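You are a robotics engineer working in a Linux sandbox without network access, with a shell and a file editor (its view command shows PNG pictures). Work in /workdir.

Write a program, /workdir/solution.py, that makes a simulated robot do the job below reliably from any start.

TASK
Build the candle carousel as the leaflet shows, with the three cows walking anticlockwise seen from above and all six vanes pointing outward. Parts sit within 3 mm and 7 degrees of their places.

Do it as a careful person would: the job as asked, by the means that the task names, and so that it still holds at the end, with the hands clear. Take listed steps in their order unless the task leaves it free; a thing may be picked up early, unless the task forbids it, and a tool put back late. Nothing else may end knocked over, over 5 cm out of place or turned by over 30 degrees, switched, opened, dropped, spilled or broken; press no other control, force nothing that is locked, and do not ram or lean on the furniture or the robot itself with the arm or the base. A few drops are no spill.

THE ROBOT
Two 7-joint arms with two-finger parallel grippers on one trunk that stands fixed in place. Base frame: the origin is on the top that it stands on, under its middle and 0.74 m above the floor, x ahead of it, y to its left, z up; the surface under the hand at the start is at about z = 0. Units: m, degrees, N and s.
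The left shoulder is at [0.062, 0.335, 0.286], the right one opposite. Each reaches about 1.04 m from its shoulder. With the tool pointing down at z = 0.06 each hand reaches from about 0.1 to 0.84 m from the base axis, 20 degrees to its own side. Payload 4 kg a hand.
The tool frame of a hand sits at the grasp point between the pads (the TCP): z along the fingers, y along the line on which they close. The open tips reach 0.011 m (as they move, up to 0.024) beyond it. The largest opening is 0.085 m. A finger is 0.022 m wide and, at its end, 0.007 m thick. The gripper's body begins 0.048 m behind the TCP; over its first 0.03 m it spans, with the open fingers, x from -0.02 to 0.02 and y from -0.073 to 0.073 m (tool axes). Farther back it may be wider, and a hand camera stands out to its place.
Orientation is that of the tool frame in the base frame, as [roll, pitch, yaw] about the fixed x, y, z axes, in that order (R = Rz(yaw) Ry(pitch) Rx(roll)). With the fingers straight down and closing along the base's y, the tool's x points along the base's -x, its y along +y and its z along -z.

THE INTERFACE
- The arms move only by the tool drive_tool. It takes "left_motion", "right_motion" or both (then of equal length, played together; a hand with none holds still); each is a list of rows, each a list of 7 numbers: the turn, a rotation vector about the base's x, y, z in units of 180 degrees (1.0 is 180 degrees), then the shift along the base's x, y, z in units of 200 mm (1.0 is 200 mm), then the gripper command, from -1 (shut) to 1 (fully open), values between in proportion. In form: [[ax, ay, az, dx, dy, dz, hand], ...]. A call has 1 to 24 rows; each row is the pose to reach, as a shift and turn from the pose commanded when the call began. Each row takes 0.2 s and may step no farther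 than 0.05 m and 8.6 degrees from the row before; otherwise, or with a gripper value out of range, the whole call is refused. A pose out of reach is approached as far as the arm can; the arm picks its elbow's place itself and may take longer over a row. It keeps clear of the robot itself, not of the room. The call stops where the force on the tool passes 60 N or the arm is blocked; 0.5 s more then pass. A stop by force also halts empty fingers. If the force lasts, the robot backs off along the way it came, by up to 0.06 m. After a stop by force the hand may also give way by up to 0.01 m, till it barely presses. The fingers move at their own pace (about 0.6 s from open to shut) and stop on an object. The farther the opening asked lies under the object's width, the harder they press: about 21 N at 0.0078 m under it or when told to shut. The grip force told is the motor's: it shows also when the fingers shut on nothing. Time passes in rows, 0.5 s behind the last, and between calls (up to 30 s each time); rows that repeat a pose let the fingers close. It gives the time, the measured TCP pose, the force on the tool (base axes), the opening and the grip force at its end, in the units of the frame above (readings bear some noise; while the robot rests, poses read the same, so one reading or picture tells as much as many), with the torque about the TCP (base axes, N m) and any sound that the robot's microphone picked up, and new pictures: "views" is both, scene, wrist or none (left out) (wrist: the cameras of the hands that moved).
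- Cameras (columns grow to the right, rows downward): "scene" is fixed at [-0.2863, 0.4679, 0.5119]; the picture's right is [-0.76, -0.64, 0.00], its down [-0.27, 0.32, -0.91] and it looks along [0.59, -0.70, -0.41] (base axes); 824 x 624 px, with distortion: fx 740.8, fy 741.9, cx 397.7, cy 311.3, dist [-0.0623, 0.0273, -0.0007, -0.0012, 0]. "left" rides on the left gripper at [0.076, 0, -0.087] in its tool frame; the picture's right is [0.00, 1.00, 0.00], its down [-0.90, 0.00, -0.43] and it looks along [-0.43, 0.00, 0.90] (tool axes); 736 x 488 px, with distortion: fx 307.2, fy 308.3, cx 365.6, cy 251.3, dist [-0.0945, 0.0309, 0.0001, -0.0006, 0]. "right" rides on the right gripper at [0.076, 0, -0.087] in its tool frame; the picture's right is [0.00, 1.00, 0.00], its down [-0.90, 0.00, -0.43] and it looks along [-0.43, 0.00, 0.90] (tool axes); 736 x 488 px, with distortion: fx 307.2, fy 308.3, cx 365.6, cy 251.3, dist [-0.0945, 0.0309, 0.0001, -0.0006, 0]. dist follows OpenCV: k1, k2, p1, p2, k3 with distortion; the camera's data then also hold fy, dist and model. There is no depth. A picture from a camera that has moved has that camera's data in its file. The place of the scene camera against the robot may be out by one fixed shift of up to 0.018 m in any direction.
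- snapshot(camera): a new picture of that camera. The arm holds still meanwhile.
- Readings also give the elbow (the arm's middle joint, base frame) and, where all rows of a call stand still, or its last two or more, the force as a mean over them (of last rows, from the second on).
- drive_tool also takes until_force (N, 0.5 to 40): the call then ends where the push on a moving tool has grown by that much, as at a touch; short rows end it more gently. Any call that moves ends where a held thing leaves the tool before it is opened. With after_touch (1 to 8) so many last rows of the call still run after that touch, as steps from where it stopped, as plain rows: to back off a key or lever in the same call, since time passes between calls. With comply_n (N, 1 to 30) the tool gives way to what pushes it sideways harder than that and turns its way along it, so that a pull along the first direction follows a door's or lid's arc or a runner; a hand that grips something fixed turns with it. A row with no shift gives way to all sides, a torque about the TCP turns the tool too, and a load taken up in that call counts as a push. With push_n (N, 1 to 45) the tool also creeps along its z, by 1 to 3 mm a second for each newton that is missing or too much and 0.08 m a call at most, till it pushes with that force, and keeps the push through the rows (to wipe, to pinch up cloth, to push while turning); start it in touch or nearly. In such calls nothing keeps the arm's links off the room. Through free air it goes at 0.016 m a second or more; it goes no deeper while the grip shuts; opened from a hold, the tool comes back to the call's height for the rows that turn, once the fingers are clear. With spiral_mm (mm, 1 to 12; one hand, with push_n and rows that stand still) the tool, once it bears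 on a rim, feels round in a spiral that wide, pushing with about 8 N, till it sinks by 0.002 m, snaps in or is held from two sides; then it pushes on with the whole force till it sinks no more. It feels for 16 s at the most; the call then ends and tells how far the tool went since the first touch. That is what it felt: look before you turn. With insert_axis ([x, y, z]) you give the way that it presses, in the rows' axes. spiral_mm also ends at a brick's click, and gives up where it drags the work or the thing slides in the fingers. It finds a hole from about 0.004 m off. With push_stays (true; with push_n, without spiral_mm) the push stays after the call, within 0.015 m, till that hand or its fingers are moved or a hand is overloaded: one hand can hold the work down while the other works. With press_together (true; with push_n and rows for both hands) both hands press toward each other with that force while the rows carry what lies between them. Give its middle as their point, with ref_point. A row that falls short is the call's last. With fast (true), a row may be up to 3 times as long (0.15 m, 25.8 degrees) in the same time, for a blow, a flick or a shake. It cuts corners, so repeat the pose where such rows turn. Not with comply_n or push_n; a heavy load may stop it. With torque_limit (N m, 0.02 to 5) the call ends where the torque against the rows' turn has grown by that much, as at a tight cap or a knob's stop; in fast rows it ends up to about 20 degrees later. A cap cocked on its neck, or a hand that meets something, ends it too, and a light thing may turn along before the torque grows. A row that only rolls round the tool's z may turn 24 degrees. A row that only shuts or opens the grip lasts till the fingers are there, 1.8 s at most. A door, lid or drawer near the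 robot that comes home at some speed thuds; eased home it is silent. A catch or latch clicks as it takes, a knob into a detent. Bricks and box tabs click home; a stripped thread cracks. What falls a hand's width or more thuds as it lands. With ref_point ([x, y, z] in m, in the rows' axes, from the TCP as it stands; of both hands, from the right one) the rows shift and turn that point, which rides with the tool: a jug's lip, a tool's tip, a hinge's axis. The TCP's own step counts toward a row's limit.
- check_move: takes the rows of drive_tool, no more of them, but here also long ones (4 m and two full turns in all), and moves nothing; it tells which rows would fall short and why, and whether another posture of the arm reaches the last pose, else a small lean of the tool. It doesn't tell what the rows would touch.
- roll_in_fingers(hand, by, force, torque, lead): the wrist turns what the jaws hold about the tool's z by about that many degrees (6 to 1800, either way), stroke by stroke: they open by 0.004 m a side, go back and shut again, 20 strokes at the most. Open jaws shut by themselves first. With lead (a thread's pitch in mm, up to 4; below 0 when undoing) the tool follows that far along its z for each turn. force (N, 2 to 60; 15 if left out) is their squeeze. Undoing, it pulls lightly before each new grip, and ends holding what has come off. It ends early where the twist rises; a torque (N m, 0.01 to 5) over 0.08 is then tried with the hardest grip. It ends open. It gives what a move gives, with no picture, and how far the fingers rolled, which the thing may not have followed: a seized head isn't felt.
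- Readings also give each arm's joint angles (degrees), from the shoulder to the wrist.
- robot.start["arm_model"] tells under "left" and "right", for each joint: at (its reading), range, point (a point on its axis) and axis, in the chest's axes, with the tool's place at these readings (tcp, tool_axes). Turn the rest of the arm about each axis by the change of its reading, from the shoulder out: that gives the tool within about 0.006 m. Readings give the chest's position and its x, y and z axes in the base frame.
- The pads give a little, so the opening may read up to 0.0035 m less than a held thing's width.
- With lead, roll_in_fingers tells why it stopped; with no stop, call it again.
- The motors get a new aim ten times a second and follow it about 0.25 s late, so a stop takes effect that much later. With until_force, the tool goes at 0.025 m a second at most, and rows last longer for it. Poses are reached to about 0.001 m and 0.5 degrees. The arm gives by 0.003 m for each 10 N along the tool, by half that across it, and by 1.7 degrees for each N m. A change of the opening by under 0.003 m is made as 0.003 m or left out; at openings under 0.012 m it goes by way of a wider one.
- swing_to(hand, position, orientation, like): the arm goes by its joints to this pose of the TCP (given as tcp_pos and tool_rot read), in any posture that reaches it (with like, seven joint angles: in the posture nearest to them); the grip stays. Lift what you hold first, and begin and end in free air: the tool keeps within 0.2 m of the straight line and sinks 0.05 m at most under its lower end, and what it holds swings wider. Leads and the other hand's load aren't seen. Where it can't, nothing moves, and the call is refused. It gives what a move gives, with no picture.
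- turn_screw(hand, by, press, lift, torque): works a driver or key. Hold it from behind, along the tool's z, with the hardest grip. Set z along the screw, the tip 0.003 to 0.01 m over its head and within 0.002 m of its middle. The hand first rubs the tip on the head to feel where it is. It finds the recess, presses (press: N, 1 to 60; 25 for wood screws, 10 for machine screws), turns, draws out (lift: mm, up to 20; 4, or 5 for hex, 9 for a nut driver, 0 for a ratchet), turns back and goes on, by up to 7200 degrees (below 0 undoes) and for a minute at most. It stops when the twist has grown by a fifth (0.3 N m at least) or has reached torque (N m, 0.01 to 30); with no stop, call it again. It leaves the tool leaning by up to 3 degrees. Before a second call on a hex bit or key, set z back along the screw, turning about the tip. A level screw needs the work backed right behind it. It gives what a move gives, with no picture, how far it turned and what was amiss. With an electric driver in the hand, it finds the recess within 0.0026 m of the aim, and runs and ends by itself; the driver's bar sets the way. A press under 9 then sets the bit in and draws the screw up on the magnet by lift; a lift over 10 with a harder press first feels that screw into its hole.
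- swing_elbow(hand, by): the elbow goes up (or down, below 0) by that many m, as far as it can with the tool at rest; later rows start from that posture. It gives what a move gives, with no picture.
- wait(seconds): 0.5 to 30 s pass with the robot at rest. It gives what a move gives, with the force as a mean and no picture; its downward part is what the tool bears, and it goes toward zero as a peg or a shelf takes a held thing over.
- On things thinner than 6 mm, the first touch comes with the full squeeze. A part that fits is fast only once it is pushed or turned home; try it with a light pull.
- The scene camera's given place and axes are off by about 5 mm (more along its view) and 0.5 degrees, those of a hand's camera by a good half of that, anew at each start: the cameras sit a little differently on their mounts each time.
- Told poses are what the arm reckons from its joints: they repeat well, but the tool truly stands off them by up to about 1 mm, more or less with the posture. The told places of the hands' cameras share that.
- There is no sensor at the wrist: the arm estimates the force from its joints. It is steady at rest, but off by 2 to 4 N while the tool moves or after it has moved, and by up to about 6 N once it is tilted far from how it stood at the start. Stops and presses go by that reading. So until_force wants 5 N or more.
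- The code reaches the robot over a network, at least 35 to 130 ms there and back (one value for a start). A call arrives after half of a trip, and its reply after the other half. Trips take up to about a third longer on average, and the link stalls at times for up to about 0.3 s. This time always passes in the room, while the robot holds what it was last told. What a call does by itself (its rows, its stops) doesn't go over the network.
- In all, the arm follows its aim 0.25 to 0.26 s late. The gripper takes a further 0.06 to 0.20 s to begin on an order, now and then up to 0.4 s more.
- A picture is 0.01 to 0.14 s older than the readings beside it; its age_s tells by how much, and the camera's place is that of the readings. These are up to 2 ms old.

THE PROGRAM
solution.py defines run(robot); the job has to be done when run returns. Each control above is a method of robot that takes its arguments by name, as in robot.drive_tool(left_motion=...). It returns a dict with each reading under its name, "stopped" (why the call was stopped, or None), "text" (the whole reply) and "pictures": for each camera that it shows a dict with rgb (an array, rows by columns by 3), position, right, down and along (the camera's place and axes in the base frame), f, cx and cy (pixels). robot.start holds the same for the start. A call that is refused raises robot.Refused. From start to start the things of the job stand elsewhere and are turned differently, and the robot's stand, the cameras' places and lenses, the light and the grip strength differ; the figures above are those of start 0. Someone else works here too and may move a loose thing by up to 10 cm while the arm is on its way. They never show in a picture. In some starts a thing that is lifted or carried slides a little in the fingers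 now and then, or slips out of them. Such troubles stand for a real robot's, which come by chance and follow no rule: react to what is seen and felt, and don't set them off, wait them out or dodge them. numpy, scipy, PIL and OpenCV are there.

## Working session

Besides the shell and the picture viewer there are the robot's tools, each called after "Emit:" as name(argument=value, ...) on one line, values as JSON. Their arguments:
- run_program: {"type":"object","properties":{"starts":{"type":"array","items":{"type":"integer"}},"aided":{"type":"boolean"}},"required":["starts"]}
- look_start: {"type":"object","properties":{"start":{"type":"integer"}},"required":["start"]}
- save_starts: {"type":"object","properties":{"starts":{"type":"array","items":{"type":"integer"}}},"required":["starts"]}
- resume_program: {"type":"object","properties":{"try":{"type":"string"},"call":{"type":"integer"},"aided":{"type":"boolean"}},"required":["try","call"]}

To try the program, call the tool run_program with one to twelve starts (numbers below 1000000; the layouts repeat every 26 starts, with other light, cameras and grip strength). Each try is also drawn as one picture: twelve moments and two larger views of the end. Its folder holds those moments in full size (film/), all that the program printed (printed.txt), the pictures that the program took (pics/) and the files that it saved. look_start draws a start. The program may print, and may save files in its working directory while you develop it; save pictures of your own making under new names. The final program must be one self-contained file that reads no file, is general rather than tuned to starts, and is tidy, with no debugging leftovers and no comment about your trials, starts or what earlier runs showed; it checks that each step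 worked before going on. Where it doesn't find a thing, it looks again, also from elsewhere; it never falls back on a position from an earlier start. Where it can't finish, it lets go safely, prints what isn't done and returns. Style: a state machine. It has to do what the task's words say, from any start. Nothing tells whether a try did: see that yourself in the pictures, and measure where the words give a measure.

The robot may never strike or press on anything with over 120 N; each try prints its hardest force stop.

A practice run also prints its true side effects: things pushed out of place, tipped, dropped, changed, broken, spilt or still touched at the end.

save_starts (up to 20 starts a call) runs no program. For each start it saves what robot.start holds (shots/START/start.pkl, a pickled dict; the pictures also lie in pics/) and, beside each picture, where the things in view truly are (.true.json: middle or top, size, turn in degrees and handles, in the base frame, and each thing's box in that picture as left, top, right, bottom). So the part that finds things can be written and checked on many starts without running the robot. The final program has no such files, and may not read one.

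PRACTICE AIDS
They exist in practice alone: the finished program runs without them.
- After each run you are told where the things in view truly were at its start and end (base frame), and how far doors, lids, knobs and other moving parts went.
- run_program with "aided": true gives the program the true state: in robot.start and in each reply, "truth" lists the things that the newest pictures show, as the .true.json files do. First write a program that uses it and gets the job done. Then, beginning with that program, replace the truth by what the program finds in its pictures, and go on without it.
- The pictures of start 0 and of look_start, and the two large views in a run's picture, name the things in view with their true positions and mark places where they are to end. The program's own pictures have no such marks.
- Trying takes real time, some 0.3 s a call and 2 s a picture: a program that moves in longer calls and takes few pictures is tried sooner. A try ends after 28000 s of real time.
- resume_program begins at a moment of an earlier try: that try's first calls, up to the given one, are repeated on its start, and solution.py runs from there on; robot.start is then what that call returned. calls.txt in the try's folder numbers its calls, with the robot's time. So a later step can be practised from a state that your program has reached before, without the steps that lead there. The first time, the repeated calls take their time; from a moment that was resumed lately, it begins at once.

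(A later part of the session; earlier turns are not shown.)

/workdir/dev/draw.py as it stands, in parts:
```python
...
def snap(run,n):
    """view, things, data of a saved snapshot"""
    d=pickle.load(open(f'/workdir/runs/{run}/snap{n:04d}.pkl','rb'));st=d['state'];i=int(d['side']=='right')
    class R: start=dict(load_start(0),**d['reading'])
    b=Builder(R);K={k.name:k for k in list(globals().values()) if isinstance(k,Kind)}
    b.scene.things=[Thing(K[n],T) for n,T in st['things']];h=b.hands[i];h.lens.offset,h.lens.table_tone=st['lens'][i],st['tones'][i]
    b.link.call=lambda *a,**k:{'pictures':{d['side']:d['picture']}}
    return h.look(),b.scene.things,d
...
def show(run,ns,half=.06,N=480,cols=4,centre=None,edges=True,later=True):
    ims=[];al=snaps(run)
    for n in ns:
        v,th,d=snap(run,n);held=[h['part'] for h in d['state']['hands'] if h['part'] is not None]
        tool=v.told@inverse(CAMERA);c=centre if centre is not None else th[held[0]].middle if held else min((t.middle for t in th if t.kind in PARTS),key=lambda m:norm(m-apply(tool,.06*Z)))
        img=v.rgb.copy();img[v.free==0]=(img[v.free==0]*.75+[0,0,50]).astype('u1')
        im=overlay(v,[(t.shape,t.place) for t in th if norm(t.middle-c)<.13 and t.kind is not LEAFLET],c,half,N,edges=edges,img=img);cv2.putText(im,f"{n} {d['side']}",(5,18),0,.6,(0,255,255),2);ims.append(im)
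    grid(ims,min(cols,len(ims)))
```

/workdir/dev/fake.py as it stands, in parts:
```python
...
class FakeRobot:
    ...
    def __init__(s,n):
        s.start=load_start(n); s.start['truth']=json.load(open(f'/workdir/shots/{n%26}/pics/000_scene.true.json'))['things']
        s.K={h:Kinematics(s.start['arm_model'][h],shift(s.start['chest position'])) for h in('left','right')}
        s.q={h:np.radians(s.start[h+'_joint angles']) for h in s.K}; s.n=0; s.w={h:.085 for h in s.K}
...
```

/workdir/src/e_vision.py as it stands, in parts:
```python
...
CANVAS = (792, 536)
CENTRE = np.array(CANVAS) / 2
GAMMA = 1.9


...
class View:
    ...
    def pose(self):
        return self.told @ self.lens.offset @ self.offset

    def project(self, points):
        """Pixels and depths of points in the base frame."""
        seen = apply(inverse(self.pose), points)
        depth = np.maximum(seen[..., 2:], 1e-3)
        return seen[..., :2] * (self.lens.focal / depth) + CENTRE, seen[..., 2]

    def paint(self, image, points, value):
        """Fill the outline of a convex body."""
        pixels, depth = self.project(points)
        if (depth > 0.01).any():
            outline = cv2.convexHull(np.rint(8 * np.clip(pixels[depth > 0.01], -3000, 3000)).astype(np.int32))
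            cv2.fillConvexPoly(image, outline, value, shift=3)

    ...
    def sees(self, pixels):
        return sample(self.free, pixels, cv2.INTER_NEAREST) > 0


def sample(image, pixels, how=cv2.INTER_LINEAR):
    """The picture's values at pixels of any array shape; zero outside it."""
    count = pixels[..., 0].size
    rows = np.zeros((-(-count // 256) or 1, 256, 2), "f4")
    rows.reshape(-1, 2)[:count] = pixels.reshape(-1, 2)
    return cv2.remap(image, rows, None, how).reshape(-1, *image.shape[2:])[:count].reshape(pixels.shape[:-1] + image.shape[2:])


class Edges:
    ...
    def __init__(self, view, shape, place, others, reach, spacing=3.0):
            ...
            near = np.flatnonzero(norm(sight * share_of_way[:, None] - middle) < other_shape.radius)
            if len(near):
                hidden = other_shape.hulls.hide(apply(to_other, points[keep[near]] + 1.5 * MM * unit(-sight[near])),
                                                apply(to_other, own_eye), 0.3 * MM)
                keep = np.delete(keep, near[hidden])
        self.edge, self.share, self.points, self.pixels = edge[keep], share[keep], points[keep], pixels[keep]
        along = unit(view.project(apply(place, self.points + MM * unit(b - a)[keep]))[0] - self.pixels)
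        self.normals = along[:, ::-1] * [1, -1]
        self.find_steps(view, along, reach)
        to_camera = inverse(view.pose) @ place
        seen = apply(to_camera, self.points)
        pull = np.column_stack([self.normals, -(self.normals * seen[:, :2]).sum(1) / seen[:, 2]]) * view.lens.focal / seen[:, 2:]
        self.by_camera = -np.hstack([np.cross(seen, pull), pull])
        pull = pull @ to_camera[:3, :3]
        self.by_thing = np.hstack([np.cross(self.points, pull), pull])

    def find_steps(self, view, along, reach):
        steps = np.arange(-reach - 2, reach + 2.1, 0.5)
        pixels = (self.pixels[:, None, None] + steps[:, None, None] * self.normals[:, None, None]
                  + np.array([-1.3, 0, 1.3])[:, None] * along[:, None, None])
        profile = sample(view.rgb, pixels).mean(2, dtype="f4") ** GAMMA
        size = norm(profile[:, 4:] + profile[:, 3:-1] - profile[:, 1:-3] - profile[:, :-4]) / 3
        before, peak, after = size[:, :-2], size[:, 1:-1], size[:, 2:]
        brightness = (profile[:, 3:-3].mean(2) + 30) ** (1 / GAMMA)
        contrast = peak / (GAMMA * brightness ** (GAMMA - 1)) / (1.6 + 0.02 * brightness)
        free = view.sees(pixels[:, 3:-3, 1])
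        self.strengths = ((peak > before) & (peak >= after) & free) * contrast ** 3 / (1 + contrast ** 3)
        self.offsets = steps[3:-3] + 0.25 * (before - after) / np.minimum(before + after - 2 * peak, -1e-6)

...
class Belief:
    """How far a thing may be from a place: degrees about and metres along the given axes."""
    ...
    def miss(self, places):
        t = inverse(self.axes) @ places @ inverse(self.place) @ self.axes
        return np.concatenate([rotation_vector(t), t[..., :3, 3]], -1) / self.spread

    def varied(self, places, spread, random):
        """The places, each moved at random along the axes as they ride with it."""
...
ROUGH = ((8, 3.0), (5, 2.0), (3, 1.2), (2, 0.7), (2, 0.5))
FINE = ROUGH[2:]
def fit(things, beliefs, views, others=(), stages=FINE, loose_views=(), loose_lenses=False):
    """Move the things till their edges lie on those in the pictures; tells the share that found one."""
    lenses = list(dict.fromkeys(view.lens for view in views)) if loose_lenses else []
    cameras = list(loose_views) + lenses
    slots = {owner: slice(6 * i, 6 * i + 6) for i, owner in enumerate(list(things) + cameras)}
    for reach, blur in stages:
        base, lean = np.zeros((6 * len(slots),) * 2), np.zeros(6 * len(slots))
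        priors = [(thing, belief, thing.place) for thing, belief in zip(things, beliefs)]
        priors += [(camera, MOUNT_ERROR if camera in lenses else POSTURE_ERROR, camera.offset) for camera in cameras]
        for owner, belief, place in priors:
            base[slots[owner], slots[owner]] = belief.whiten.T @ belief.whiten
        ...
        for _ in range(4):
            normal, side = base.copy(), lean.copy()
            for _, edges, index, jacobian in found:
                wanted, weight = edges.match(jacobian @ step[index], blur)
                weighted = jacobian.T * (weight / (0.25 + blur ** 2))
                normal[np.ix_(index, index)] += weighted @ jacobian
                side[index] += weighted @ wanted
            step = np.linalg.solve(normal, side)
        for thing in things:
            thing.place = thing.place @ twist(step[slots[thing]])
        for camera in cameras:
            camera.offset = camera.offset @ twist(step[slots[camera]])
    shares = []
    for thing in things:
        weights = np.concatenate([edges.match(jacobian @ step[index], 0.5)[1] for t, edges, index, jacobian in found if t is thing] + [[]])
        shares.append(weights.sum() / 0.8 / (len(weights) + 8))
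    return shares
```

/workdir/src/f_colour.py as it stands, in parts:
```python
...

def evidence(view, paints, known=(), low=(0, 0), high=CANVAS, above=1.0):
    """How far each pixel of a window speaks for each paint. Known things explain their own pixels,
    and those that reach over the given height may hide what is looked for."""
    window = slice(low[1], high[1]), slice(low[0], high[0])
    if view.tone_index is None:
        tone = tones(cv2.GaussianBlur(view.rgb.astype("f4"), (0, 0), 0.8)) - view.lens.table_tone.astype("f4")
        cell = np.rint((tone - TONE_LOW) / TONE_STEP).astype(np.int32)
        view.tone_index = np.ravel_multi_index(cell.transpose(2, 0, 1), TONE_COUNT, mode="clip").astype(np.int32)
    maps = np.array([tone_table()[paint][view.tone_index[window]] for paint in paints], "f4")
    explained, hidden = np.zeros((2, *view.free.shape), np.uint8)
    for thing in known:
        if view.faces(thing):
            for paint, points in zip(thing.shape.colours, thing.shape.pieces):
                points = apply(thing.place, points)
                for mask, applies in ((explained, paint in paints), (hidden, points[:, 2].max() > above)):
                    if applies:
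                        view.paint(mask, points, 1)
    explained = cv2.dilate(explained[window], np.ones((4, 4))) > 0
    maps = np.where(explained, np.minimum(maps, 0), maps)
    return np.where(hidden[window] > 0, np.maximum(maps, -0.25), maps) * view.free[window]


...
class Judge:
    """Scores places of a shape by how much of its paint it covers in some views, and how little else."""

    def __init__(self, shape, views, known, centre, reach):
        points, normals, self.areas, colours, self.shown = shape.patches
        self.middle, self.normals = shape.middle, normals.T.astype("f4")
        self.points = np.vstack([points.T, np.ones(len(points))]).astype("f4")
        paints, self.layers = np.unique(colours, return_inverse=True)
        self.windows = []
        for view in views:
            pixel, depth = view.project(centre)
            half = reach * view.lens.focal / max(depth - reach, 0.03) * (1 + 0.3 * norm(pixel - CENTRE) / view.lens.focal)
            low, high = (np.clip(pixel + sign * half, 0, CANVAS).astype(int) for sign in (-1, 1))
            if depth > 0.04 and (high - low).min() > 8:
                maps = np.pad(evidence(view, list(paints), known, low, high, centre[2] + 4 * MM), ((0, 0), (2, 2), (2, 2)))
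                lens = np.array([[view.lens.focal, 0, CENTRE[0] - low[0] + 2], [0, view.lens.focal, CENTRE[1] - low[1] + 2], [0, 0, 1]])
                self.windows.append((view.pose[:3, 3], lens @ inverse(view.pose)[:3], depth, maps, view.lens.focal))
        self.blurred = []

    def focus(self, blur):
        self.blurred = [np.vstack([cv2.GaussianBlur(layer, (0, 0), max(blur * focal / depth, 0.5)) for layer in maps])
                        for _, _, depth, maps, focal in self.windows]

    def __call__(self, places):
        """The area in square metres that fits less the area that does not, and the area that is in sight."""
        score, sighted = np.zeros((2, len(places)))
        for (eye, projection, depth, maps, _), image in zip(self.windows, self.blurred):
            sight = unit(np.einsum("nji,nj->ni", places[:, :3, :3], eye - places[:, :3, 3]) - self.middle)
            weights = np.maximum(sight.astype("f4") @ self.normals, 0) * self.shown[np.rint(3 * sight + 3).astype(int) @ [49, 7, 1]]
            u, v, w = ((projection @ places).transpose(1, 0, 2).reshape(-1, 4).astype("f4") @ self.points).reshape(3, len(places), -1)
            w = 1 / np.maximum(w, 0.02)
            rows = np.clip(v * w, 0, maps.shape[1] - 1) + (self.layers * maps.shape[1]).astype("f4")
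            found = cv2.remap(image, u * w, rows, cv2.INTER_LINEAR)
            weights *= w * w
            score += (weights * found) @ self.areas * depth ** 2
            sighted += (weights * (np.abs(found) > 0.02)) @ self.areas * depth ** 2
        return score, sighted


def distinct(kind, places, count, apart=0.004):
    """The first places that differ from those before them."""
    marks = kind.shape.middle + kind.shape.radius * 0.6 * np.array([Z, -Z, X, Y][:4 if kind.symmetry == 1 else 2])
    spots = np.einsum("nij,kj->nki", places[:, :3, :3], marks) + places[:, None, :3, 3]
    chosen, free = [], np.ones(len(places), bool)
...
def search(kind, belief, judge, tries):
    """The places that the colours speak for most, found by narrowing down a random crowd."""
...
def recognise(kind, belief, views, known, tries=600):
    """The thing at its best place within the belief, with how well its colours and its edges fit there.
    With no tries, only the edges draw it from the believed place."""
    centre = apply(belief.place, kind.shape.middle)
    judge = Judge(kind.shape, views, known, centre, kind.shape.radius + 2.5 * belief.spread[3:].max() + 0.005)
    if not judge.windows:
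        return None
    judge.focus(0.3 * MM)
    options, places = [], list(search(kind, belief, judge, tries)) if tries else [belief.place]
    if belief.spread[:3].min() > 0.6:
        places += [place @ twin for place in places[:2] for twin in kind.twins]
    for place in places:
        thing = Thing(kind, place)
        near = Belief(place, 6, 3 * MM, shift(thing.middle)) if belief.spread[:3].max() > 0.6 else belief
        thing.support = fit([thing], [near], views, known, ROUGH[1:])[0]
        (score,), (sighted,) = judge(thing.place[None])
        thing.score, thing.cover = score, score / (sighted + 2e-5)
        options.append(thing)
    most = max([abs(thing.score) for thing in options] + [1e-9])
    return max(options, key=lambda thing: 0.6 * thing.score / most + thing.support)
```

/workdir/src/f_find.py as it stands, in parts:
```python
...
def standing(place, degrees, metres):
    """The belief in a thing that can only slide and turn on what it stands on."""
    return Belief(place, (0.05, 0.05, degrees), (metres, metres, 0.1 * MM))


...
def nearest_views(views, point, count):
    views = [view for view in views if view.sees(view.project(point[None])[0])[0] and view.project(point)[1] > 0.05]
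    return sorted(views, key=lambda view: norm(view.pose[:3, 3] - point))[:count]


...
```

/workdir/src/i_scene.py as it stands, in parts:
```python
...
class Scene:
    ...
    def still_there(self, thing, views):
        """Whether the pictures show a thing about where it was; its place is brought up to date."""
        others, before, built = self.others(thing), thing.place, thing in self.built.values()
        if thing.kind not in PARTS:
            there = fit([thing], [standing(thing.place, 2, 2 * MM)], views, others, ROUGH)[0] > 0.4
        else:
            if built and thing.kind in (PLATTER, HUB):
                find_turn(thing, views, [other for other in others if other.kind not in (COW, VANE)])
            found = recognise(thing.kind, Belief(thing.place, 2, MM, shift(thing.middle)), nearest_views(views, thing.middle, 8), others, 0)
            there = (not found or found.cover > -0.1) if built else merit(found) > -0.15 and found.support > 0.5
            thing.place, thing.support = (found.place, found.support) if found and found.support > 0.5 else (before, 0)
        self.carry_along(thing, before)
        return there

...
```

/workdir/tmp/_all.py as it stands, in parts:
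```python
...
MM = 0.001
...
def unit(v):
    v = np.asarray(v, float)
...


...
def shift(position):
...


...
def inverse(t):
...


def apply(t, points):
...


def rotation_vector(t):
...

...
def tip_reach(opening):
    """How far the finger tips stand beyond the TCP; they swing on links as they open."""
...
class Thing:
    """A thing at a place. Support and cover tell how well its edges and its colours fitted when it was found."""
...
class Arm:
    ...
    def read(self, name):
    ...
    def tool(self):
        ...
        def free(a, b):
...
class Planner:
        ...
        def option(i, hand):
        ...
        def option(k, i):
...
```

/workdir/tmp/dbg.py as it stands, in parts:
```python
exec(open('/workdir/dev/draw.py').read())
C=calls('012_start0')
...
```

View /workdir/tmp/m.png

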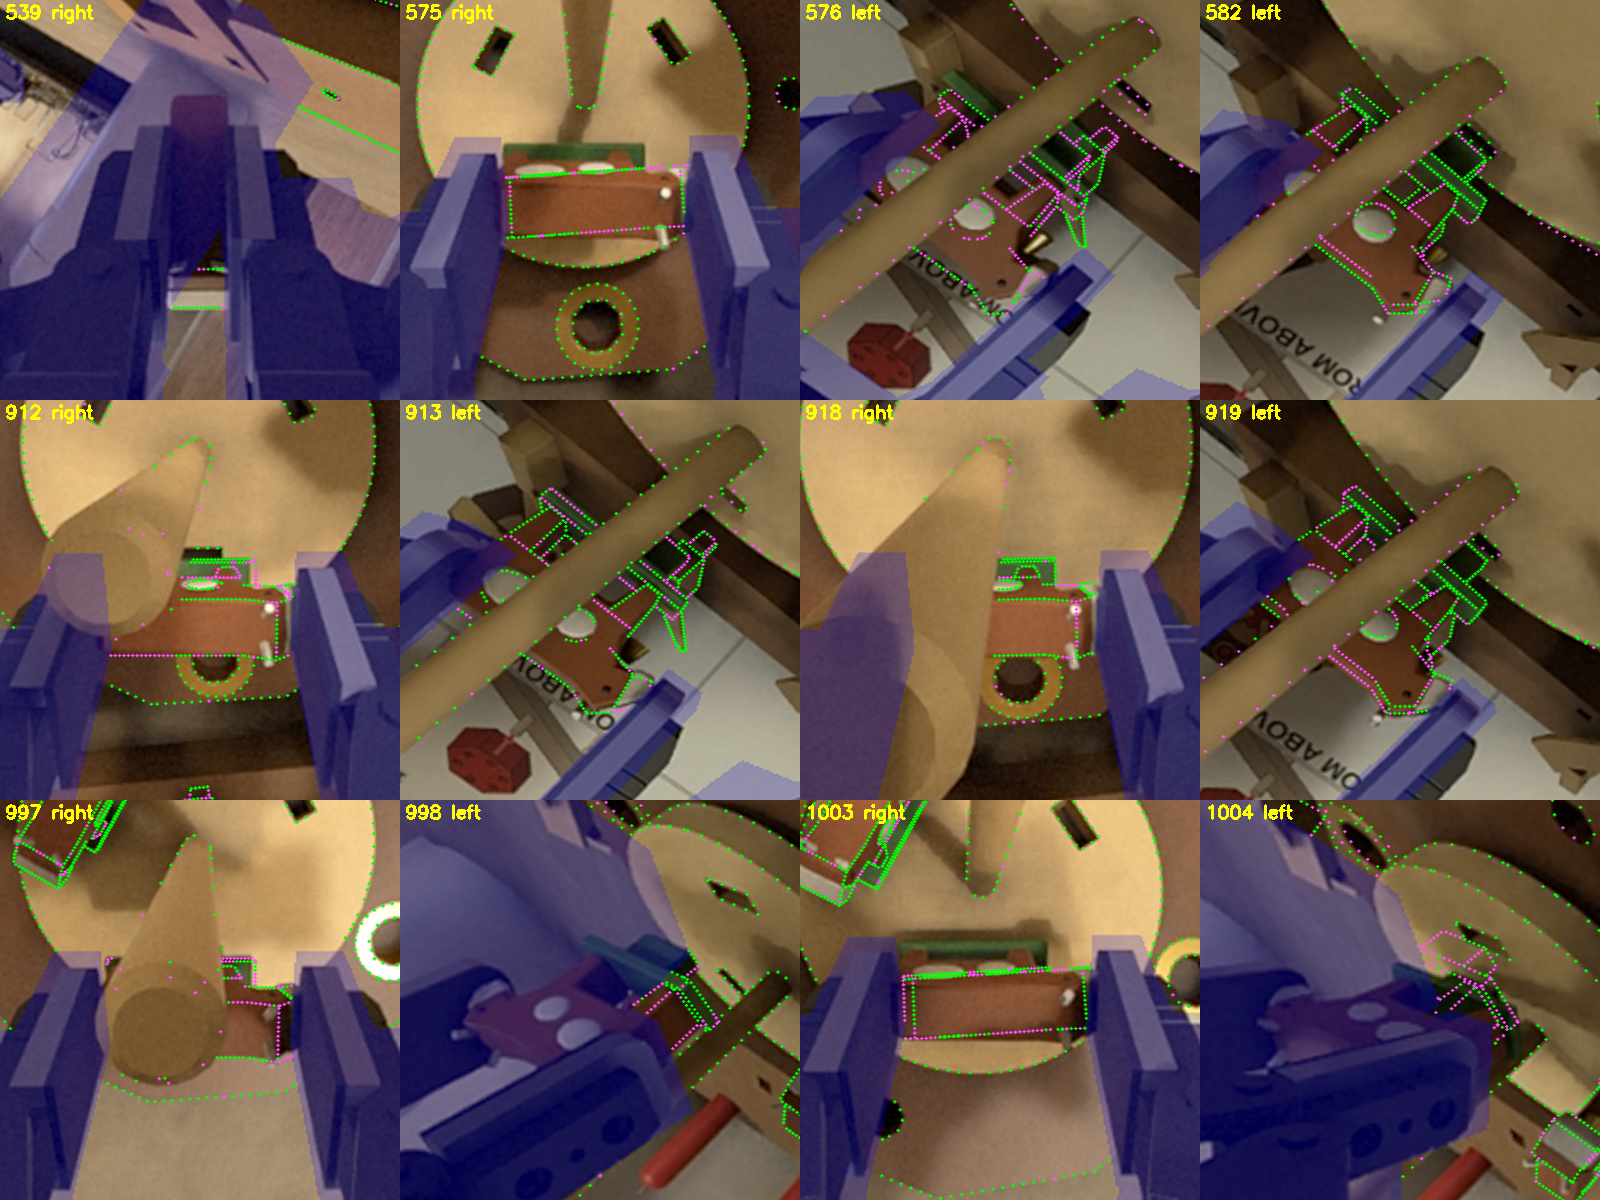

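```bash
cd /workdir && cp -r src tmp/src_bak2 && cat src/f_find.py && grep -n "\.free\|sees(" src/*.py
```

```text
# ------------------------------------------------------------------ finding things anywhere on the work top

CELL = 0.003
GRID = np.stack(np.meshgrid(np.arange(0, 0.69, CELL), np.arange(-0.63, 0.63, CELL), [0.0], indexing="ij"), -1)[:, :, 0]


def chart(views, paints, heights, known=()):
    """What the views say together for any of these paints, on level planes over the work top."""
    total, weight = np.zeros((2, len(heights), *GRID.shape[:2]), "f4")
    for view in views:
        found = evidence(view, paints, known, above=min(heights) + 6 * MM).max(0)
        for k, z in enumerate(heights):
            pixels, depth = view.project(GRID + z * Z)
            way = view.pose[:3, 3] - z * Z - GRID
            share = way[..., 2] ** 2 / (way * way).sum(-1) * view.sees(pixels) * (depth > 0.05)
            total[k] += share * sample(found, pixels)
            weight[k] += share
    return total / (weight + 0.15)


def footprint(bodies, place, origin, size):
    """The cells of a chart that these convex bodies stand over."""
    cells = np.zeros(size, np.uint8)
    for points in bodies:
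        corners = (apply(place, points)[:, 1::-1] - origin[1::-1]) / CELL
        cv2.fillConvexPoly(cells, cv2.convexHull(np.rint(16 * corners).astype(np.int32)), 1, shift=4)
    return cells


def peaks(scores, count, apart):
    """The highest cells of a stack of charts, no two of them near each other."""
    best, layers = scores.max(0), scores.argmax(0)
    for _ in range(count):
        cell = np.unravel_index(best.argmax(), best.shape)
        yield best[cell], layers[cell], GRID[cell]
        best = np.where(norm(GRID - GRID[cell]) < apart, -9, best)


def stamped(bodies, ground, headings, count=3, allowed=True):
    """The level places where the bodies' footprint lies best on a chart, with a rim that does not."""
    half = int(max(norm(points[:, :2]).max() for points in bodies) / CELL) + 5
    scores = []
    for degrees in headings:
        inside = footprint(bodies, turn(Z, degrees), np.full(3, -half * CELL), (2 * half + 1,) * 2).astype("f4")
        rim = cv2.dilate(inside, np.ones((7, 7))) - inside
        stamp = (inside - 0.7 * rim) / (inside.sum() + 0.7 * rim.sum())
        scores.append(cv2.filter2D(ground, -1, stamp, borderType=cv2.BORDER_CONSTANT))
    return [(score, upright(point, headings[k])) for score, k, point in peaks(np.where(allowed, scores, -9), count, 0.015)]


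def taken(known):
    cells = np.zeros(GRID.shape[:2], bool)
    for thing in known:
        if thing.shape.colours[0] in (DARK, BROWN, WHITE):
            cells |= footprint(thing.shape.pieces, thing.place, GRID[0, 0], cells.shape) > 0
    return cells


def find_wall(views):
    """The y of the wall on the right: a little before the work top's colour ends, as the wall's foot is shaded."""
    change = (chart(views, [WHITE], [0])[0] - chart(views, [TOP], [0])[0])[int(0.12 / CELL):int(0.42 / CELL)].mean(0)
    step = np.convolve(change, [-1] * 8 + [1] * 8, "same")
    ys = GRID[0, :, 1]
    return ys[np.where((ys > ys[8]) & (ys < -0.3), step, -99).argmax()] + 7 * MM


def find_leaflets(views):
    """The carousel's leaflet, and the one to its left, of which the near end is in sight."""
    ground = (chart(views, [WHITE], [0])[0] - chart(views, [TOP], [0])[0]) / 2
    headings = np.arange(-6, 6.1)
    first = stamped([cuboid(0, 24, -210, 210, 0, 1)], ground, headings, 1)[0][1]
    beside = (GRID[..., 1] > first[1, 3] + 0.24) & (np.abs(GRID[..., 0] - first[0, 3]) < 0.06)
    end = stamped([cuboid(0, 24, 0, 120, 0, 1)], ground, headings, 1, beside)[0][1]
    return [Thing(LEAFLET, first), Thing(LEAFLET, end @ shift(0.21 * Y))]


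def find_flat(kind, views, known):
    """A wooden thing that stands level on the work top."""
    top = [kind.shape.points[:, 2].max()]
    if kind is PANE_RACK:
        ground, allowed = -chart(views, [TOP], [0.01])[0], np.abs(GRID[..., 1] - 0.34) < 0.11
    else:
        own = [BROWN, LIGHT] if kind is FRAME else kind.shape.colours[:1]
        wood = (chart(views, own + [DARK, BROWN], top, known)[0] + chart(views, own, top, known)[0]) / 2
        ground, allowed = np.maximum(wood, chart(views, [LIGHT, RED, HIDE], top)[0] / 2 - 0.4), True
    headings = [0] if kind in (BASE, PANE_RACK) else np.arange(0, 360 / kind.symmetry, 3)
    options = []
    for score, place in stamped(kind.shape.pieces, np.where(taken(known), -1, ground), headings, 1 if kind is BASE else 3, allowed):
        thing = Thing(kind, place)
        if kind is BASE:
            fit([thing], [standing(thing.place, 0.01, 4 * MM)], views, known, ROUGH[:2])
            find_turn(thing, views, known)
        thing.support = fit([thing], [standing(thing.place, 3, 4 * MM)], views, known, ROUGH)[0]
        thing.cover = 1.5 * score
        options.append(thing)
    return max(options, key=merit)


def find_turn(thing, views, known):
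    """Turn a nearly round thing about its axis till its holes lie on those in the pictures."""
    views = nearest_views(views, thing.middle, 4)
    half = 180 / thing.kind.symmetry
    options = [Thing(thing.kind, thing.place @ turn(Z, degrees)) for degrees in np.arange(-half, half, 5)]
    thing.place = max(options, key=lambda t: fit([t], [Belief(t.place, (0.01, 0.01, 3), 0.5 * MM, t.place)], views, known, FINE[:2])[0]).place


def standing(place, degrees, metres):
    """The belief in a thing that can only slide and turn on what it stands on."""
    return Belief(place, (0.05, 0.05, degrees), (metres, metres, 0.1 * MM))


def anyhow(kind, point, metres):
    """The belief in a thing that lies in any way with its middle near a point."""
    return Belief(shift(point - kind.shape.middle), 120, metres, shift(point))


def nearest_views(views, point, count):
    views = [view for view in views if view.sees(view.project(point[None])[0])[0] and view.project(point)[1] > 0.05]
    return sorted(views, key=lambda view: norm(view.pose[:3, 3] - point))[:count]


def seeds(kind, views, known, heights, count, upright_only=False):
    """Points where unexplained paint of this kind is thickest."""
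    size = 0.02 if kind is PLATTER else 0.004
    volume = chart(views, [HIDE, GREEN] if kind is COW else kind.shape.colours[:1], heights, known)
    volume = ndimage.gaussian_filter(volume.mean(0, keepdims=True) if upright_only else volume, (0, size / CELL, size / CELL))
    volume[:, taken(thing for thing in known if thing.kind is LEAFLET)] = -1
    volume[:, GRID[..., 1] > min([thing.place[1, 3] - 0.04 for thing in known if thing.kind is PANE_RACK] + [1])] = -1
    return [point + heights[k] * Z for score, k, point in peaks(volume, count, 0.025) if score > -0.6]


def hunches(kind, views, known):
    """Beliefs to try for a loose part: first as it usually stands, then lying in any way, at last high up."""
    if kind in (PILLAR, CANDLE):
        heights = TRAY_TOP * MM + kind.shape.points[:, 2].max() * np.array([0.15, 0.4, 0.65, 0.9])
        for point in seeds(kind, views, known, heights, 3, True):
            yield Belief(shift((*point[:2], TRAY_TOP * MM)), (0.15, 0.15, 0.01), (3 * MM, 3 * MM, 0.2 * MM)), 100
    if kind is PLATTER:
        for point in seeds(kind, views, known, [0.02, 0.03, 0.04], 2):
            yield Belief(shift((*point[:2], 0.022)), (13, 13, 0.01), 6 * MM), 3000
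            yield Belief(shift((*point[:2], 0.02)), (16, 16, 0.01), 5 * MM), 8000
            yield Belief(shift(point), 120, 10 * MM), 6000
        return
    for heights, count in (((0.006, 0.018, 0.03, 0.045), 4), (np.arange(0.06, 0.2, 0.015), 2)):
        for point in seeds(kind, views, known, heights, count):
            yield anyhow(kind, point, 0.3 * kind.shape.radius), 3000


def convincing(thing):
    return thing is not None and thing.support > (0.7 if thing.kind is PLATTER else 0.55) and merit(thing) > 0


def merit(thing):
    return -9 if thing is None else thing.cover + thing.support - {COW: 1.0, CANDLE: 1.1, CROSSBAR: 1.1}.get(thing.kind, 1.3)


def polish(thing, belief, views, known, tries=12):
    """Fit the edges from several starts, since edges that run side by side can hold a fit at a wrong place."""
    options = []
    for place in [thing.place, *belief.varied(np.tile(thing.place, (tries, 1, 1)), 9, np.random.default_rng(0))]:
        options.append(Thing(thing.kind, place))
        options[-1].support = fit(options[-1:], [belief], views, known, ROUGH if len(options) > 1 else FINE)[0]
        if options[-1].support > 0.8:
            break
    best = max(options, key=lambda option: option.support)
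    thing.place, thing.support = best.place, best.support


def find_loose(kind, views, known):
    """One more part of this kind, or None."""
    best = None
    for belief, tries in hunches(kind, views, known):
        thing = recognise(kind, belief, nearest_views(views, apply(belief.place, kind.shape.middle), 6), known, tries)
        if thing and kind is PLATTER:
            find_turn(thing, views, known)
            polish(thing, Belief(thing.place, 2, 2.5 * MM), views, known)
        best = max(best, thing, key=merit)
        if convincing(best):
            return best
    return best if merit(best) > -0.3 else None


CALIBRATION = ((16, 7), (12, 5), (8, 4), (6, 3), (4, 2))


def calibrate(things, views, known, stages):
    """Fit things and cameras together, which tells how the cameras sit on the hands."""
    beliefs = [standing(thing.place, 3, 3 * MM) if thing.shape.colours[0] in (DARK, BROWN) else Belief(thing.place, 0.2 if not thing.kind.symmetry else 3, MM)
               for thing in things]
    others = [thing for thing in known if thing not in things and thing.kind is not LEAFLET]
    fit(things, beliefs, views, others, stages, loose_lenses=True)
    return fit(things, beliefs, views, others, FINE, views, True)
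src/e_vision.py:32:        self.free = lens.covered.astype(np.uint8)
src/e_vision.py:35:            self.paint(self.free, apply(t, corners * (half + radius)), 0)
src/e_vision.py:59:    def sees(self, pixels):
src/e_vision.py:60:        return sample(self.free, pixels, cv2.INTER_NEAREST) > 0
src/e_vision.py:82:        keep = np.flatnonzero(view.sees(pixels) & (depth > 0.03))
src/e_vision.py:114:        free = view.sees(pixels[:, 3:-3, 1])
src/f_colour.py:58:    explained, hidden = np.zeros((2, *view.free.shape), np.uint8)
src/f_colour.py:68:    return np.where(hidden[window] > 0, np.maximum(maps, -0.25), maps) * view.free[window]
src/f_colour.py:77:        found.append(tones(sample(view.rgb, pixels[view.sees(pixels)])))
src/f_find.py:17:            share = way[..., 2] ** 2 / (way * way).sum(-1) * view.sees(pixels) * (depth > 0.05)
src/f_find.py:120:    views = [view for view in views if view.sees(view.project(point[None])[0])[0] and view.project(point)[1] > 0.05]
```

```bash
cd /workdir && export OPENBLAS_NUM_THREADS=1 && python3 - <<'E'
import re
p='src/e_vision.py';s=open(p).read()
s=s.replace('''        self.free = lens.covered.astype(np.uint8)
        corners = np.array(list(itertools.product((-1, 1), repeat=3)))
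        for t, half, radius in zip(blocking.poses, blocking.halves, blocking.radii):
            self.paint(self.free, apply(t, corners * (half + radius)), 0)
''','''        self.range = lens.covered * np.float32(2 * FAR)
        for solid in zip(blocking.poses, blocking.halves, blocking.radii):
            self.block_out(*solid)

    def block_out(self, place, half, radius):
        """Note how far each pixel sees before it meets a rounded box."""
        outline = np.zeros(self.range.shape, np.uint8)
        self.paint(outline, apply(place, np.sign(AROUND) * half + 1.06 * radius * AROUND), 1)
        rows, columns = np.nonzero(outline)
        camera = inverse(place) @ self.pose
        rays = camera[:3, :2] @ (np.array([columns, rows]) - CENTRE[:, None]) / self.lens.focal + camera[:3, 2:3]
        met = ((-np.sign(rays) * (half + radius)[:, None] - camera[:3, 3:]) / rays).max(0)
        self.range[rows, columns] = np.minimum(self.range[rows, columns], met)
''')
s=s.replace('''    def sees(self, pixels):
        return sample(self.free, pixels, cv2.INTER_NEAREST) > 0''','''    def sees(self, pixels, depth=FAR):
        return sample(self.range, pixels, cv2.INTER_NEAREST) > depth''')
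s=s.replace("GAMMA = 1.9\n","GAMMA, FAR = 1.9, 2.0\nAROUND = unit(np.array(list(itertools.product((-2, -0.5, 0.5, 2), repeat=3))))\n")
s=s.replace("view.sees(pixels) & (depth > 0.03))","view.sees(pixels, depth) & (depth > 0.03))")
s=s.replace("self.find_steps(view, along, reach)","self.find_steps(view, along, depth[keep], reach)").replace("def find_steps(self, view, along, reach)","def find_steps(self, view, along, depth, reach)")
s=s.replace("free = view.sees(pixels[:, 3:-3, 1])","free = view.sees(pixels[:, 3:-3, 1], depth[:, None])")
open(p,'w').write(s)
p='src/f_colour.py';s=open(p).read()
s=s.replace("high=CANVAS, above=1.0):","high=CANVAS, above=1.0, depth=FAR):").replace("view.free.shape","view.range.shape").replace("* view.free[window]","* (view.range[window] > depth)")
s=s.replace("centre[2] + 4 * MM), ((0, 0)","centre[2] + 4 * MM, depth + 5 * MM), ((0, 0)")
open(p,'w').write(s)
p='dev/draw.py';s=open(p).read()
s=s.replace("img[v.free==0]=(img[v.free==0]*.75+[0,0,50])","m=v.range<v.project(c)[1]+.005;img[m]=(img[m]*.75+[0,0,50])")
open(p,'w').write(s)
E
cat > tmp/a.py <<'E'
exec(open('/workdir/dev/lib.py').read());exec(open('/workdir/dev/draw.py').read())
np.set_printoptions(precision=1)
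def rel(a,b,c):
    t=inverse(b)@a;return f'{(apply(a,c)-apply(b,c))*1e3} {np.degrees(rotation_vector(t))}'
def case(run,ns):
    t0=time.time();vs=[snap(run,n) for n in ns];v,th,d=vs[-1];views=[x[0] for x in vs]
    i=[k for k,h in enumerate(d['state']['hands']) if h['part'] is not None][0];side=('left','right')[i];part=th[d['state']['hands'][i]['part']]
    r=d['reading'];tool=pose(Rotation.from_euler('xyz',r[side+'_tool_rot'],degrees=True).as_matrix(),r[side+'_tcp_pos'])
    pads=tool@shift((tip_reach(r[side+'_gripper_width'])-5*MM)*Z);belief=Belief(part.place,np.array([2,8,2]),MM*np.array([2,.5,2]),pads)
    known=[t for t in th if t is not part];kind=part.kind
    judge=Judge(kind.shape,views,known,part.middle,kind.shape.radius+.01)
    pl=[part.place]+list(search(kind,belief,judge,600));judge.focus(.3*MM)
    print(run,ns,kind.name)
    for p in pl:
        t=Thing(kind,p);t0=time.time();s=fit([t],[belief],views,known,ROUGH[1:])[0];(sc,),(si,)=judge(t.place[None])
        print('  ',rel(p,part.place,kind.shape.middle),f'{judge(p[None])[0][0]*1e6:.0f} ->',rel(t.place,part.place,kind.shape.middle),f'sup {s:.2f} score {sc*1e6:.0f} sighted {si*1e6:.0f} prior {(belief.miss(t.place)**2).sum():.1f} t {time.time()-t0:.3f}')
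for ns in ([19,20],[523],[539],[551],[565],[997,998]): case('015_start0',ns)
t0=time.time();snap('015_start0',998);print(time.time()-t0)
show('015_start0',[539,551,565,998],half=.045,N=400,cols=4)
E
python3 tmp/a.py
```

```text
015_start0 [19, 20] platter
   [0. 0. 0.] [0. 0. 0.] 5348 -> [ 0.5 -0.9 -0.4] [-0.2  0.5 -0.8] sup 0.66 score 5250 sighted 5995 prior 2.9 t 0.023
   [-3.   1.   3.9] [-0.8 -2.9 -2.7] 6016 -> [-3.8  0.1  3.6] [-0.5 -2.4 -0.8] sup 0.47 score 5533 sighted 6529 prior 10.4 t 0.021
   [-5.3  0.1  0.9] [ 0.2 -5.8 -0.3] 5961 -> [-5.7  0.4  0.9] [-0.1 -5.1  0. ] sup 0.51 score 5890 sighted 6212 prior 19.8 t 0.021
   [-0.6  0.2  0.2] [  3.3 -17.6  -3. ] 6010 -> [0.2 0.1 1.1] [  3.2 -17.1  -1.7] sup 0.27 score 5847 sighted 8071 prior 42.0 t 0.020
015_start0 [523] cow
   [0. 0. 0.] [0. 0. 0.] 490 -> [0.8 0.9 0.4] [ 0.2 -2.8 -3. ] sup 0.63 score 650 sighted 1130 prior 4.7 t 0.014
   [-0.8  0.   2.5] [-0.6 -3.  -4.4] 665 -> [0.3 1.5 0.3] [-0.2 -5.4  0.2] sup 0.68 score 627 sighted 1157 prior 7.4 t 0.013
015_start0 [539] cow
   [0. 0. 0.] [0. 0. 0.] -209 -> [ 0.7 -0.8  0.5] [-0.3 -2.1 -0.6] sup 0.64 score -213 sighted 667 prior 0.4 t 0.009
   [-1.4 -3.4  0.1] [  0.5 -10.5   6.8] -40 -> [ 0.  -1.9 -0.1] [-2.8 -2.9  2.7] sup 0.46 score -153 sighted 577 prior 16.1 t 0.009
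015_start0 [551] cow
   [0. 0. 0.] [0. 0. 0.] 624 -> [ 1.6 -1.6 -0.9] [ 3.4 -3.6  1.7] sup 0.70 score 698 sighted 1082 prior 5.9 t 0.013
   [-0.1  1.1  1.2] [ 2.5 -0.5 -0.5] 749 -> [ 1.3 -1.1 -0.7] [ 3.1 -3.2  1.4] sup 0.68 score 697 sighted 1089 prior 4.1 t 0.013
015_start0 [565] cow
   [0. 0. 0.] [0. 0. 0.] 414 -> [ 0.2  0.4 -0.2] [-0.8  0.7 -0.8] sup 0.66 score 423 sighted 876 prior 0.4 t 0.014
   [-0.7 -3.  -0. ] [-0.   0.2  2.7] 414 -> [ 0.2  0.2 -0.1] [-0.9  0.8 -0.9] sup 0.65 score 420 sighted 883 prior 0.4 t 0.014
   [2.6 0.7 2.9] [-17.7   3.    4.2] 401 -> [2.  1.8 3.1] [-19.7  -0.9   3.6] sup 0.57 score 342 sighted 581 prior 9.5 t 0.011
015_start0 [997, 998] cow
   [0. 0. 0.] [0. 0. 0.] 223 -> [ 0.8 -0.2  0.1] [-0.  -0.2  0.5] sup 0.77 score 273 sighted 1501 prior 2.0 t 0.022
   [ 0.5 -0.1  0.7] [ 3.3  0.6 -4.6] 349 -> [ 0.8 -0.2  0.1] [ 0.1 -0.4  0.4] sup 0.76 score 279 sighted 1474 prior 2.3 t 0.021
0.05472517013549805
```

View /workdir/tmp/m.png

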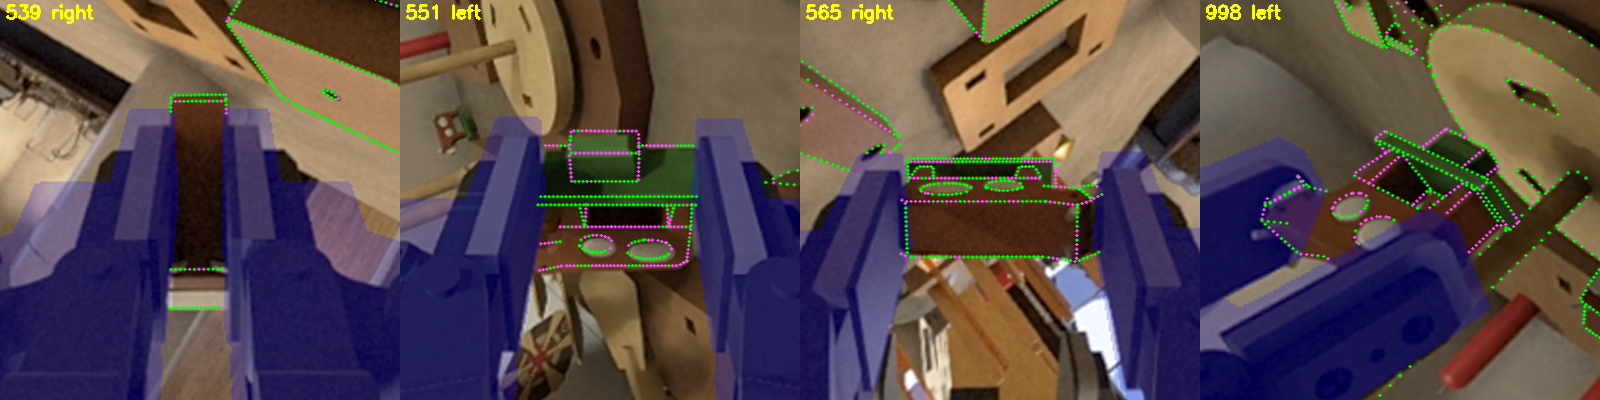

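```bash
cd /workdir && export OPENBLAS_NUM_THREADS=1 && python3 - <<'E'
def sub(p,*pairs):
    s=open(p).read()
    for a,b in pairs:
        assert s.count(a)==1,(p,a,s.count(a))
        s=s.replace(a,b)
    open(p,'w').write(s)
open('dev/sub.py','w').write('''def sub(p,*pairs):
    p='/workdir/'+p;s=open(p).read()
    for a,b in pairs:
        assert s.count(a)==1,(p,a,s.count(a))
        s=s.replace(a,b)
    open(p,'w').write(s)
''')
sub('src/e_vision.py',
('''    """Move the things till their edges lie on those in the pictures; tells the share that found one."""
''','''    """Move the things till their edges lie on those in the pictures. A thing's support is the share of
    its edges that found one; the least of them is returned."""
    for view in loose_views:
        view.offset = np.eye(4)
'''),
('''    shares = []
    for thing in things:''','''    for thing in things:'''),
('''        shares.append(weights.sum() / 0.8 / (len(weights) + 8))
    return shares''','''        thing.support = weights.sum() / 0.8 / (len(weights) + 8)
    return min(thing.support for thing in things)'''))
sub('src/f_colour.py',
('''        return score, sighted

''','''        return score, sighted

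    def rate(self, thing):
        (thing.score,), (sighted,) = self(thing.place[None])
        thing.cover = thing.score / (sighted + 2e-5)

'''),
('''    def __init__(self, shape, views, known, centre, reach):
''','''    def __init__(self, shape, belief, views, known):
        centre, reach = apply(belief.place, shape.middle), shape.radius + 2.5 * belief.spread[3:].max() + 0.005
'''),
('''        self.blurred = []

''','''        self.focus(0.3 * MM)

'''),
('''    centre = apply(belief.place, kind.shape.middle)
    judge = Judge(kind.shape, views, known, centre, kind.shape.radius + 2.5 * belief.spread[3:].max() + 0.005)
    if not judge.windows:
        return None
    judge.focus(0.3 * MM)
''','''    judge = Judge(kind.shape, belief, views, known)
    if not judge.windows:
        return None
'''),
('''        thing.support = fit([thing], [near], views, known, ROUGH[1:])[0]
        (score,), (sighted,) = judge(thing.place[None])
        thing.score, thing.cover = score, score / (sighted + 2e-5)
''','''        fit([thing], [near], views, known, ROUGH[1:])
        judge.rate(thing)
'''))
open('src/f_colour.py','a').write('''

def track(things, beliefs, views, known, loose_views=()):
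    """Follow a part, and the things beside it, from their believed places. Edges that run side by side
    can hold a fit at a wrong place, so the part starts from several."""
    kind, belief, options = things[0].kind, beliefs[0], []
    judge = Judge(kind.shape, belief, views, [*known, *things[1:]])
    scattered = belief.varied(np.tile(belief.place, (8, 1, 1)), 9, np.random.default_rng(0))
    for start in (belief.place, *search(kind, belief, judge, 600), *scattered):
        trial = [Thing(kind, start)] + [Thing(thing.kind, thing.place) for thing in things[1:]]
        fit(trial, beliefs, views, known, ROUGH if start is belief.place else ROUGH[1:], loose_views)
        judge.rate(trial[0])
        surprise = math.log(1 + (belief.miss(trial[0].place) ** 2).sum() / 4)
        options.append((np.mean([t.support for t in trial[1:]] + [0]) / 2 + trial[0].support + 0.2 * trial[0].cover - 0.04 * surprise, trial))
        if trial[0].support > 0.85:
            break
    for thing, best in zip(things, max(options, key=lambda option: option[0])[1]):
        thing.place, thing.support, thing.cover = best.place, best.support, best.cover
''')
sub('src/f_find.py',
("thing.support = fit([thing], [standing(thing.place, 3, 4 * MM)], views, known, ROUGH)[0]","fit([thing], [standing(thing.place, 3, 4 * MM)], views, known, ROUGH)"),
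("views, known, FINE[:2])[0]).place","views, known, FINE[:2])).place"),
('''def polish(thing, belief, views, known, tries=12):
    """Fit the edges from several starts, since edges that run side by side can hold a fit at a wrong place."""
    options = []
    for place in [thing.place, *belief.varied(np.tile(thing.place, (tries, 1, 1)), 9, np.random.default_rng(0))]:
        options.append(Thing(thing.kind, place))
        options[-1].support = fit(options[-1:], [belief], views, known, ROUGH if len(options) > 1 else FINE)[0]
        if options[-1].support > 0.8:
            break
    best = max(options, key=lambda option: option.support)
    thing.place, thing.support = best.place, best.support


''',''),
("polish(thing, Belief(thing.place, 2, 2.5 * MM), views, known)","track([thing], [Belief(thing.place, 2, 2.5 * MM)], nearest_views(views, thing.place[:3, 3], 8), known)"),
("    return fit(things, beliefs, views, others, FINE, views, True)","    fit(things, beliefs, views, others, FINE, views, True)"))
sub('src/i_scene.py',("views, others, ROUGH)[0] > 0.4","views, others, ROUGH) > 0.4"))
E
cat dev/t_find.py; cat dev/t_fake.py dev/fake.py
```

```text
exec(open('/workdir/dev/label2.py').read())
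def cmp(th,s):
    c=[t for t in truth(s) if t['name'].split()[-1]==th.kind.name]
    m=apply(th.place,{'platter':(0,0,.063),'pillar':(0,0,.0575),'candle':(0,0,.021)}.get(th.kind.name,th.shape.middle))
    if not c: return (f'{th.kind.name[:5]}(c{th.cover:.2f} s{th.support:.2f})' if th.support<.42 else '')
    t=min(c,key=lambda t:norm(np.array(t['centre'])-m));per=360/th.kind.symmetry if th.kind.symmetry else .01
    d=norm(np.array(t['centre'])-m)*1000;ti=angle_between(th.place[:3,2],Z)-t['tilt'];y=wrapped(heading(th.place[:3,0])-t['yaw']-30*(th.kind is PLATTER),per)
    if d<2.5 and abs(ti)<4 and abs(y)<4 and merit(th)>.12: return ''
    if d>30 and th.kind is VANE and merit(th)>.12: return '.'
    return f"{th.kind.name[:3]}({d:.1f} t{ti:.0f} y{y:.0f} c{th.cover:.2f} s{th.support:.2f})"
if __name__=='__main__':
  for s in map(int,sys.argv[1:]):
    vs=views_of(s);t=time.time();sc=Scene();sc.find_room(vs);sc.take_stock(vs);t1=time.time()
    miss=[k.name for k,n in PARTS.items() if len(sc.of(k))<n]
    first=' '.join(filter(None,[cmp(t,s) for t in sc.things[3:]]));keep=[(t.kind.name,t.place) for t in sc.things];old=list(sc.things);sc.take_stock(vs);new=[t.kind.name for t in sc.things if t not in old]
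    print(s,f'{t1-t:.0f}s {time.time()-t1:.0f}s',first,'MISS' if miss else '',*miss,'| refound',*new,flush=True)
    d=pickle.load(open(f'/workdir/tmp/stock{s}.pkl','rb'))
    d.update(wall=sc.wall,things=keep,lens=[vs[0].lens.offset,vs[-1].lens.offset]);pickle.dump(d,open(f'/workdir/tmp/stock{s}.pkl','wb'))
# plan-only rehearsal with the kinematic robot: vision and contact are stubbed
import os,sys
def setup(s):
    global _log,_calls
    os.makedirs(f'/workdir/tmp/fake/start{s}',exist_ok=True);os.chdir(f'/workdir/tmp/fake/start{s}');os.system('rm -f *.pkl');_log=open('log.txt','w');_calls=open('calls.pkl','wb');_n[0]=0
os.chdir('/workdir/tmp/fake')
exec(open('/workdir/dev/lib.py').read());exec(open('/workdir/dev/fake.py').read())
STOCK=[pickle.load(open(f'/workdir/tmp/stock{s}.pkl','rb')) for s in range(26)];RESUME=None
exec(open('/workdir/dev/x_dev.py').read());_log=sys.stdout;DEV_TROUBLES=1
Hand.look=lambda s:None
Builder.sight=lambda *a:None
Builder.measure=lambda *a:None
Scene.take_stock=lambda *a:None
fit=lambda *a:[1]
def shut(s,g): s.set_fingers(0);s.link.robot.w[s.side]=g.widths[0];s.link.reading[s.side+'_gripper_width']=g.widths[0]
Hand.shut=shut
def lower(h,most,firm):
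    pl=_B[0].plan;g=_B[0].scene.goal(pl.seat)@pl.same if isinstance(pl,Fitting) else pl.place
    h.slide(shift(-min(most,h.part.place[2,3]-g[2,3]+(.0015 if isinstance(pl,Fitting) else .001))*Z)@h.aim)
Hand.lower=lower
if __name__=='__main__':
  for s in map(int,sys.argv[1:]):
    setup(s);print('==',s,end=' ');t=time.time();_t0=t
    try: run(FakeRobot(s))
    except Exception as e:
        import traceback;traceback.print_exc()
    L=open('log.txt').read();print('    picks',L.count('PICK'),'aside',L.count('ASIDE'),'passes',L.count('PASS_ON'),'lay',L.count('LAY_DOWN'),flush=True)
# kinematic stand-in for the robot, to catch errors before a try
class FakeRobot:
    class Refused(Exception): pass
    def __init__(s,n):
        s.start=load_start(n); s.start['truth']=json.load(open(f'/workdir/shots/{n%26}/pics/000_scene.true.json'))['things']
        s.K={h:Kinematics(s.start['arm_model'][h],shift(s.start['chest position'])) for h in('left','right')}
        s.q={h:np.radians(s.start[h+'_joint angles']) for h in s.K}; s.n=0; s.w={h:.085 for h in s.K}
    def reply(s):
        o={'stopped':None,'text':'','clock':0,'pictures':{}}; s.n+=1
        for h in s.K:
            T=s.K[h].tool_at(s.q[h]); o[h+'_tcp_pos']=T[:3,3]; o[h+'_tool_rot']=Rotation.from_matrix(T[:3,:3]).as_euler('xyz',degrees=True); o[h+'_joint angles']=np.degrees(s.q[h]); o[h+'_gripper_width']=s.w[h]; o[h+'_wrist_force']=[0,0,0]; o[h+'_elbow']=apply(s.K[h].forward(s.q[h][None])[0][0,2],s.K[h].points[3])
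        return o
    def swing_to(s,hand,position,orientation,like): s.q[hand]=np.radians(like); return s.reply()
    def drive_tool(s,**k):
        for h in s.K:
            if h+'_motion' in k:
                T0=s.K[h].tool_at(s.q[h])
                for r in k[h+'_motion']:
                    T=pose(Rotation.from_rotvec(np.array(r[:3])*np.pi).as_matrix()@T0[:3,:3],T0[:3,3]+.2*np.array(r[3:6])); s.q[h]=s.K[h].solve(T,s.q[h][None])[0][0]; s.w[h]=(r[6]+1)*.0425 if r[6]>-1 else s.w[h]
        return s.reply()
    def snapshot(s,camera):
        o=s.reply(); d=dict(s.start['pictures'][camera])
        if camera!='scene':
            T=s.K[camera].tool_at(s.q[camera])@CAMERA; d.update(position=T[:3,3],right=T[:3,0],down=T[:3,1],along=T[:3,2])
        o['pictures']={camera:d}; return o
def resume(path):
    d=pickle.load(open('/workdir/'+path,'rb'));s=int(path.split('start')[1].split('/')[0]);r=FakeRobot(s);r.start.update(d['reading'])
    r.q={h:np.radians(r.start[h+'_joint angles']) for h in r.K};r.w={h:r.start[h+'_gripper_width'] for h in r.K}
    b=_B[0]=Builder(r);restore(b,d);return b,getattr(b,d['name'])
```

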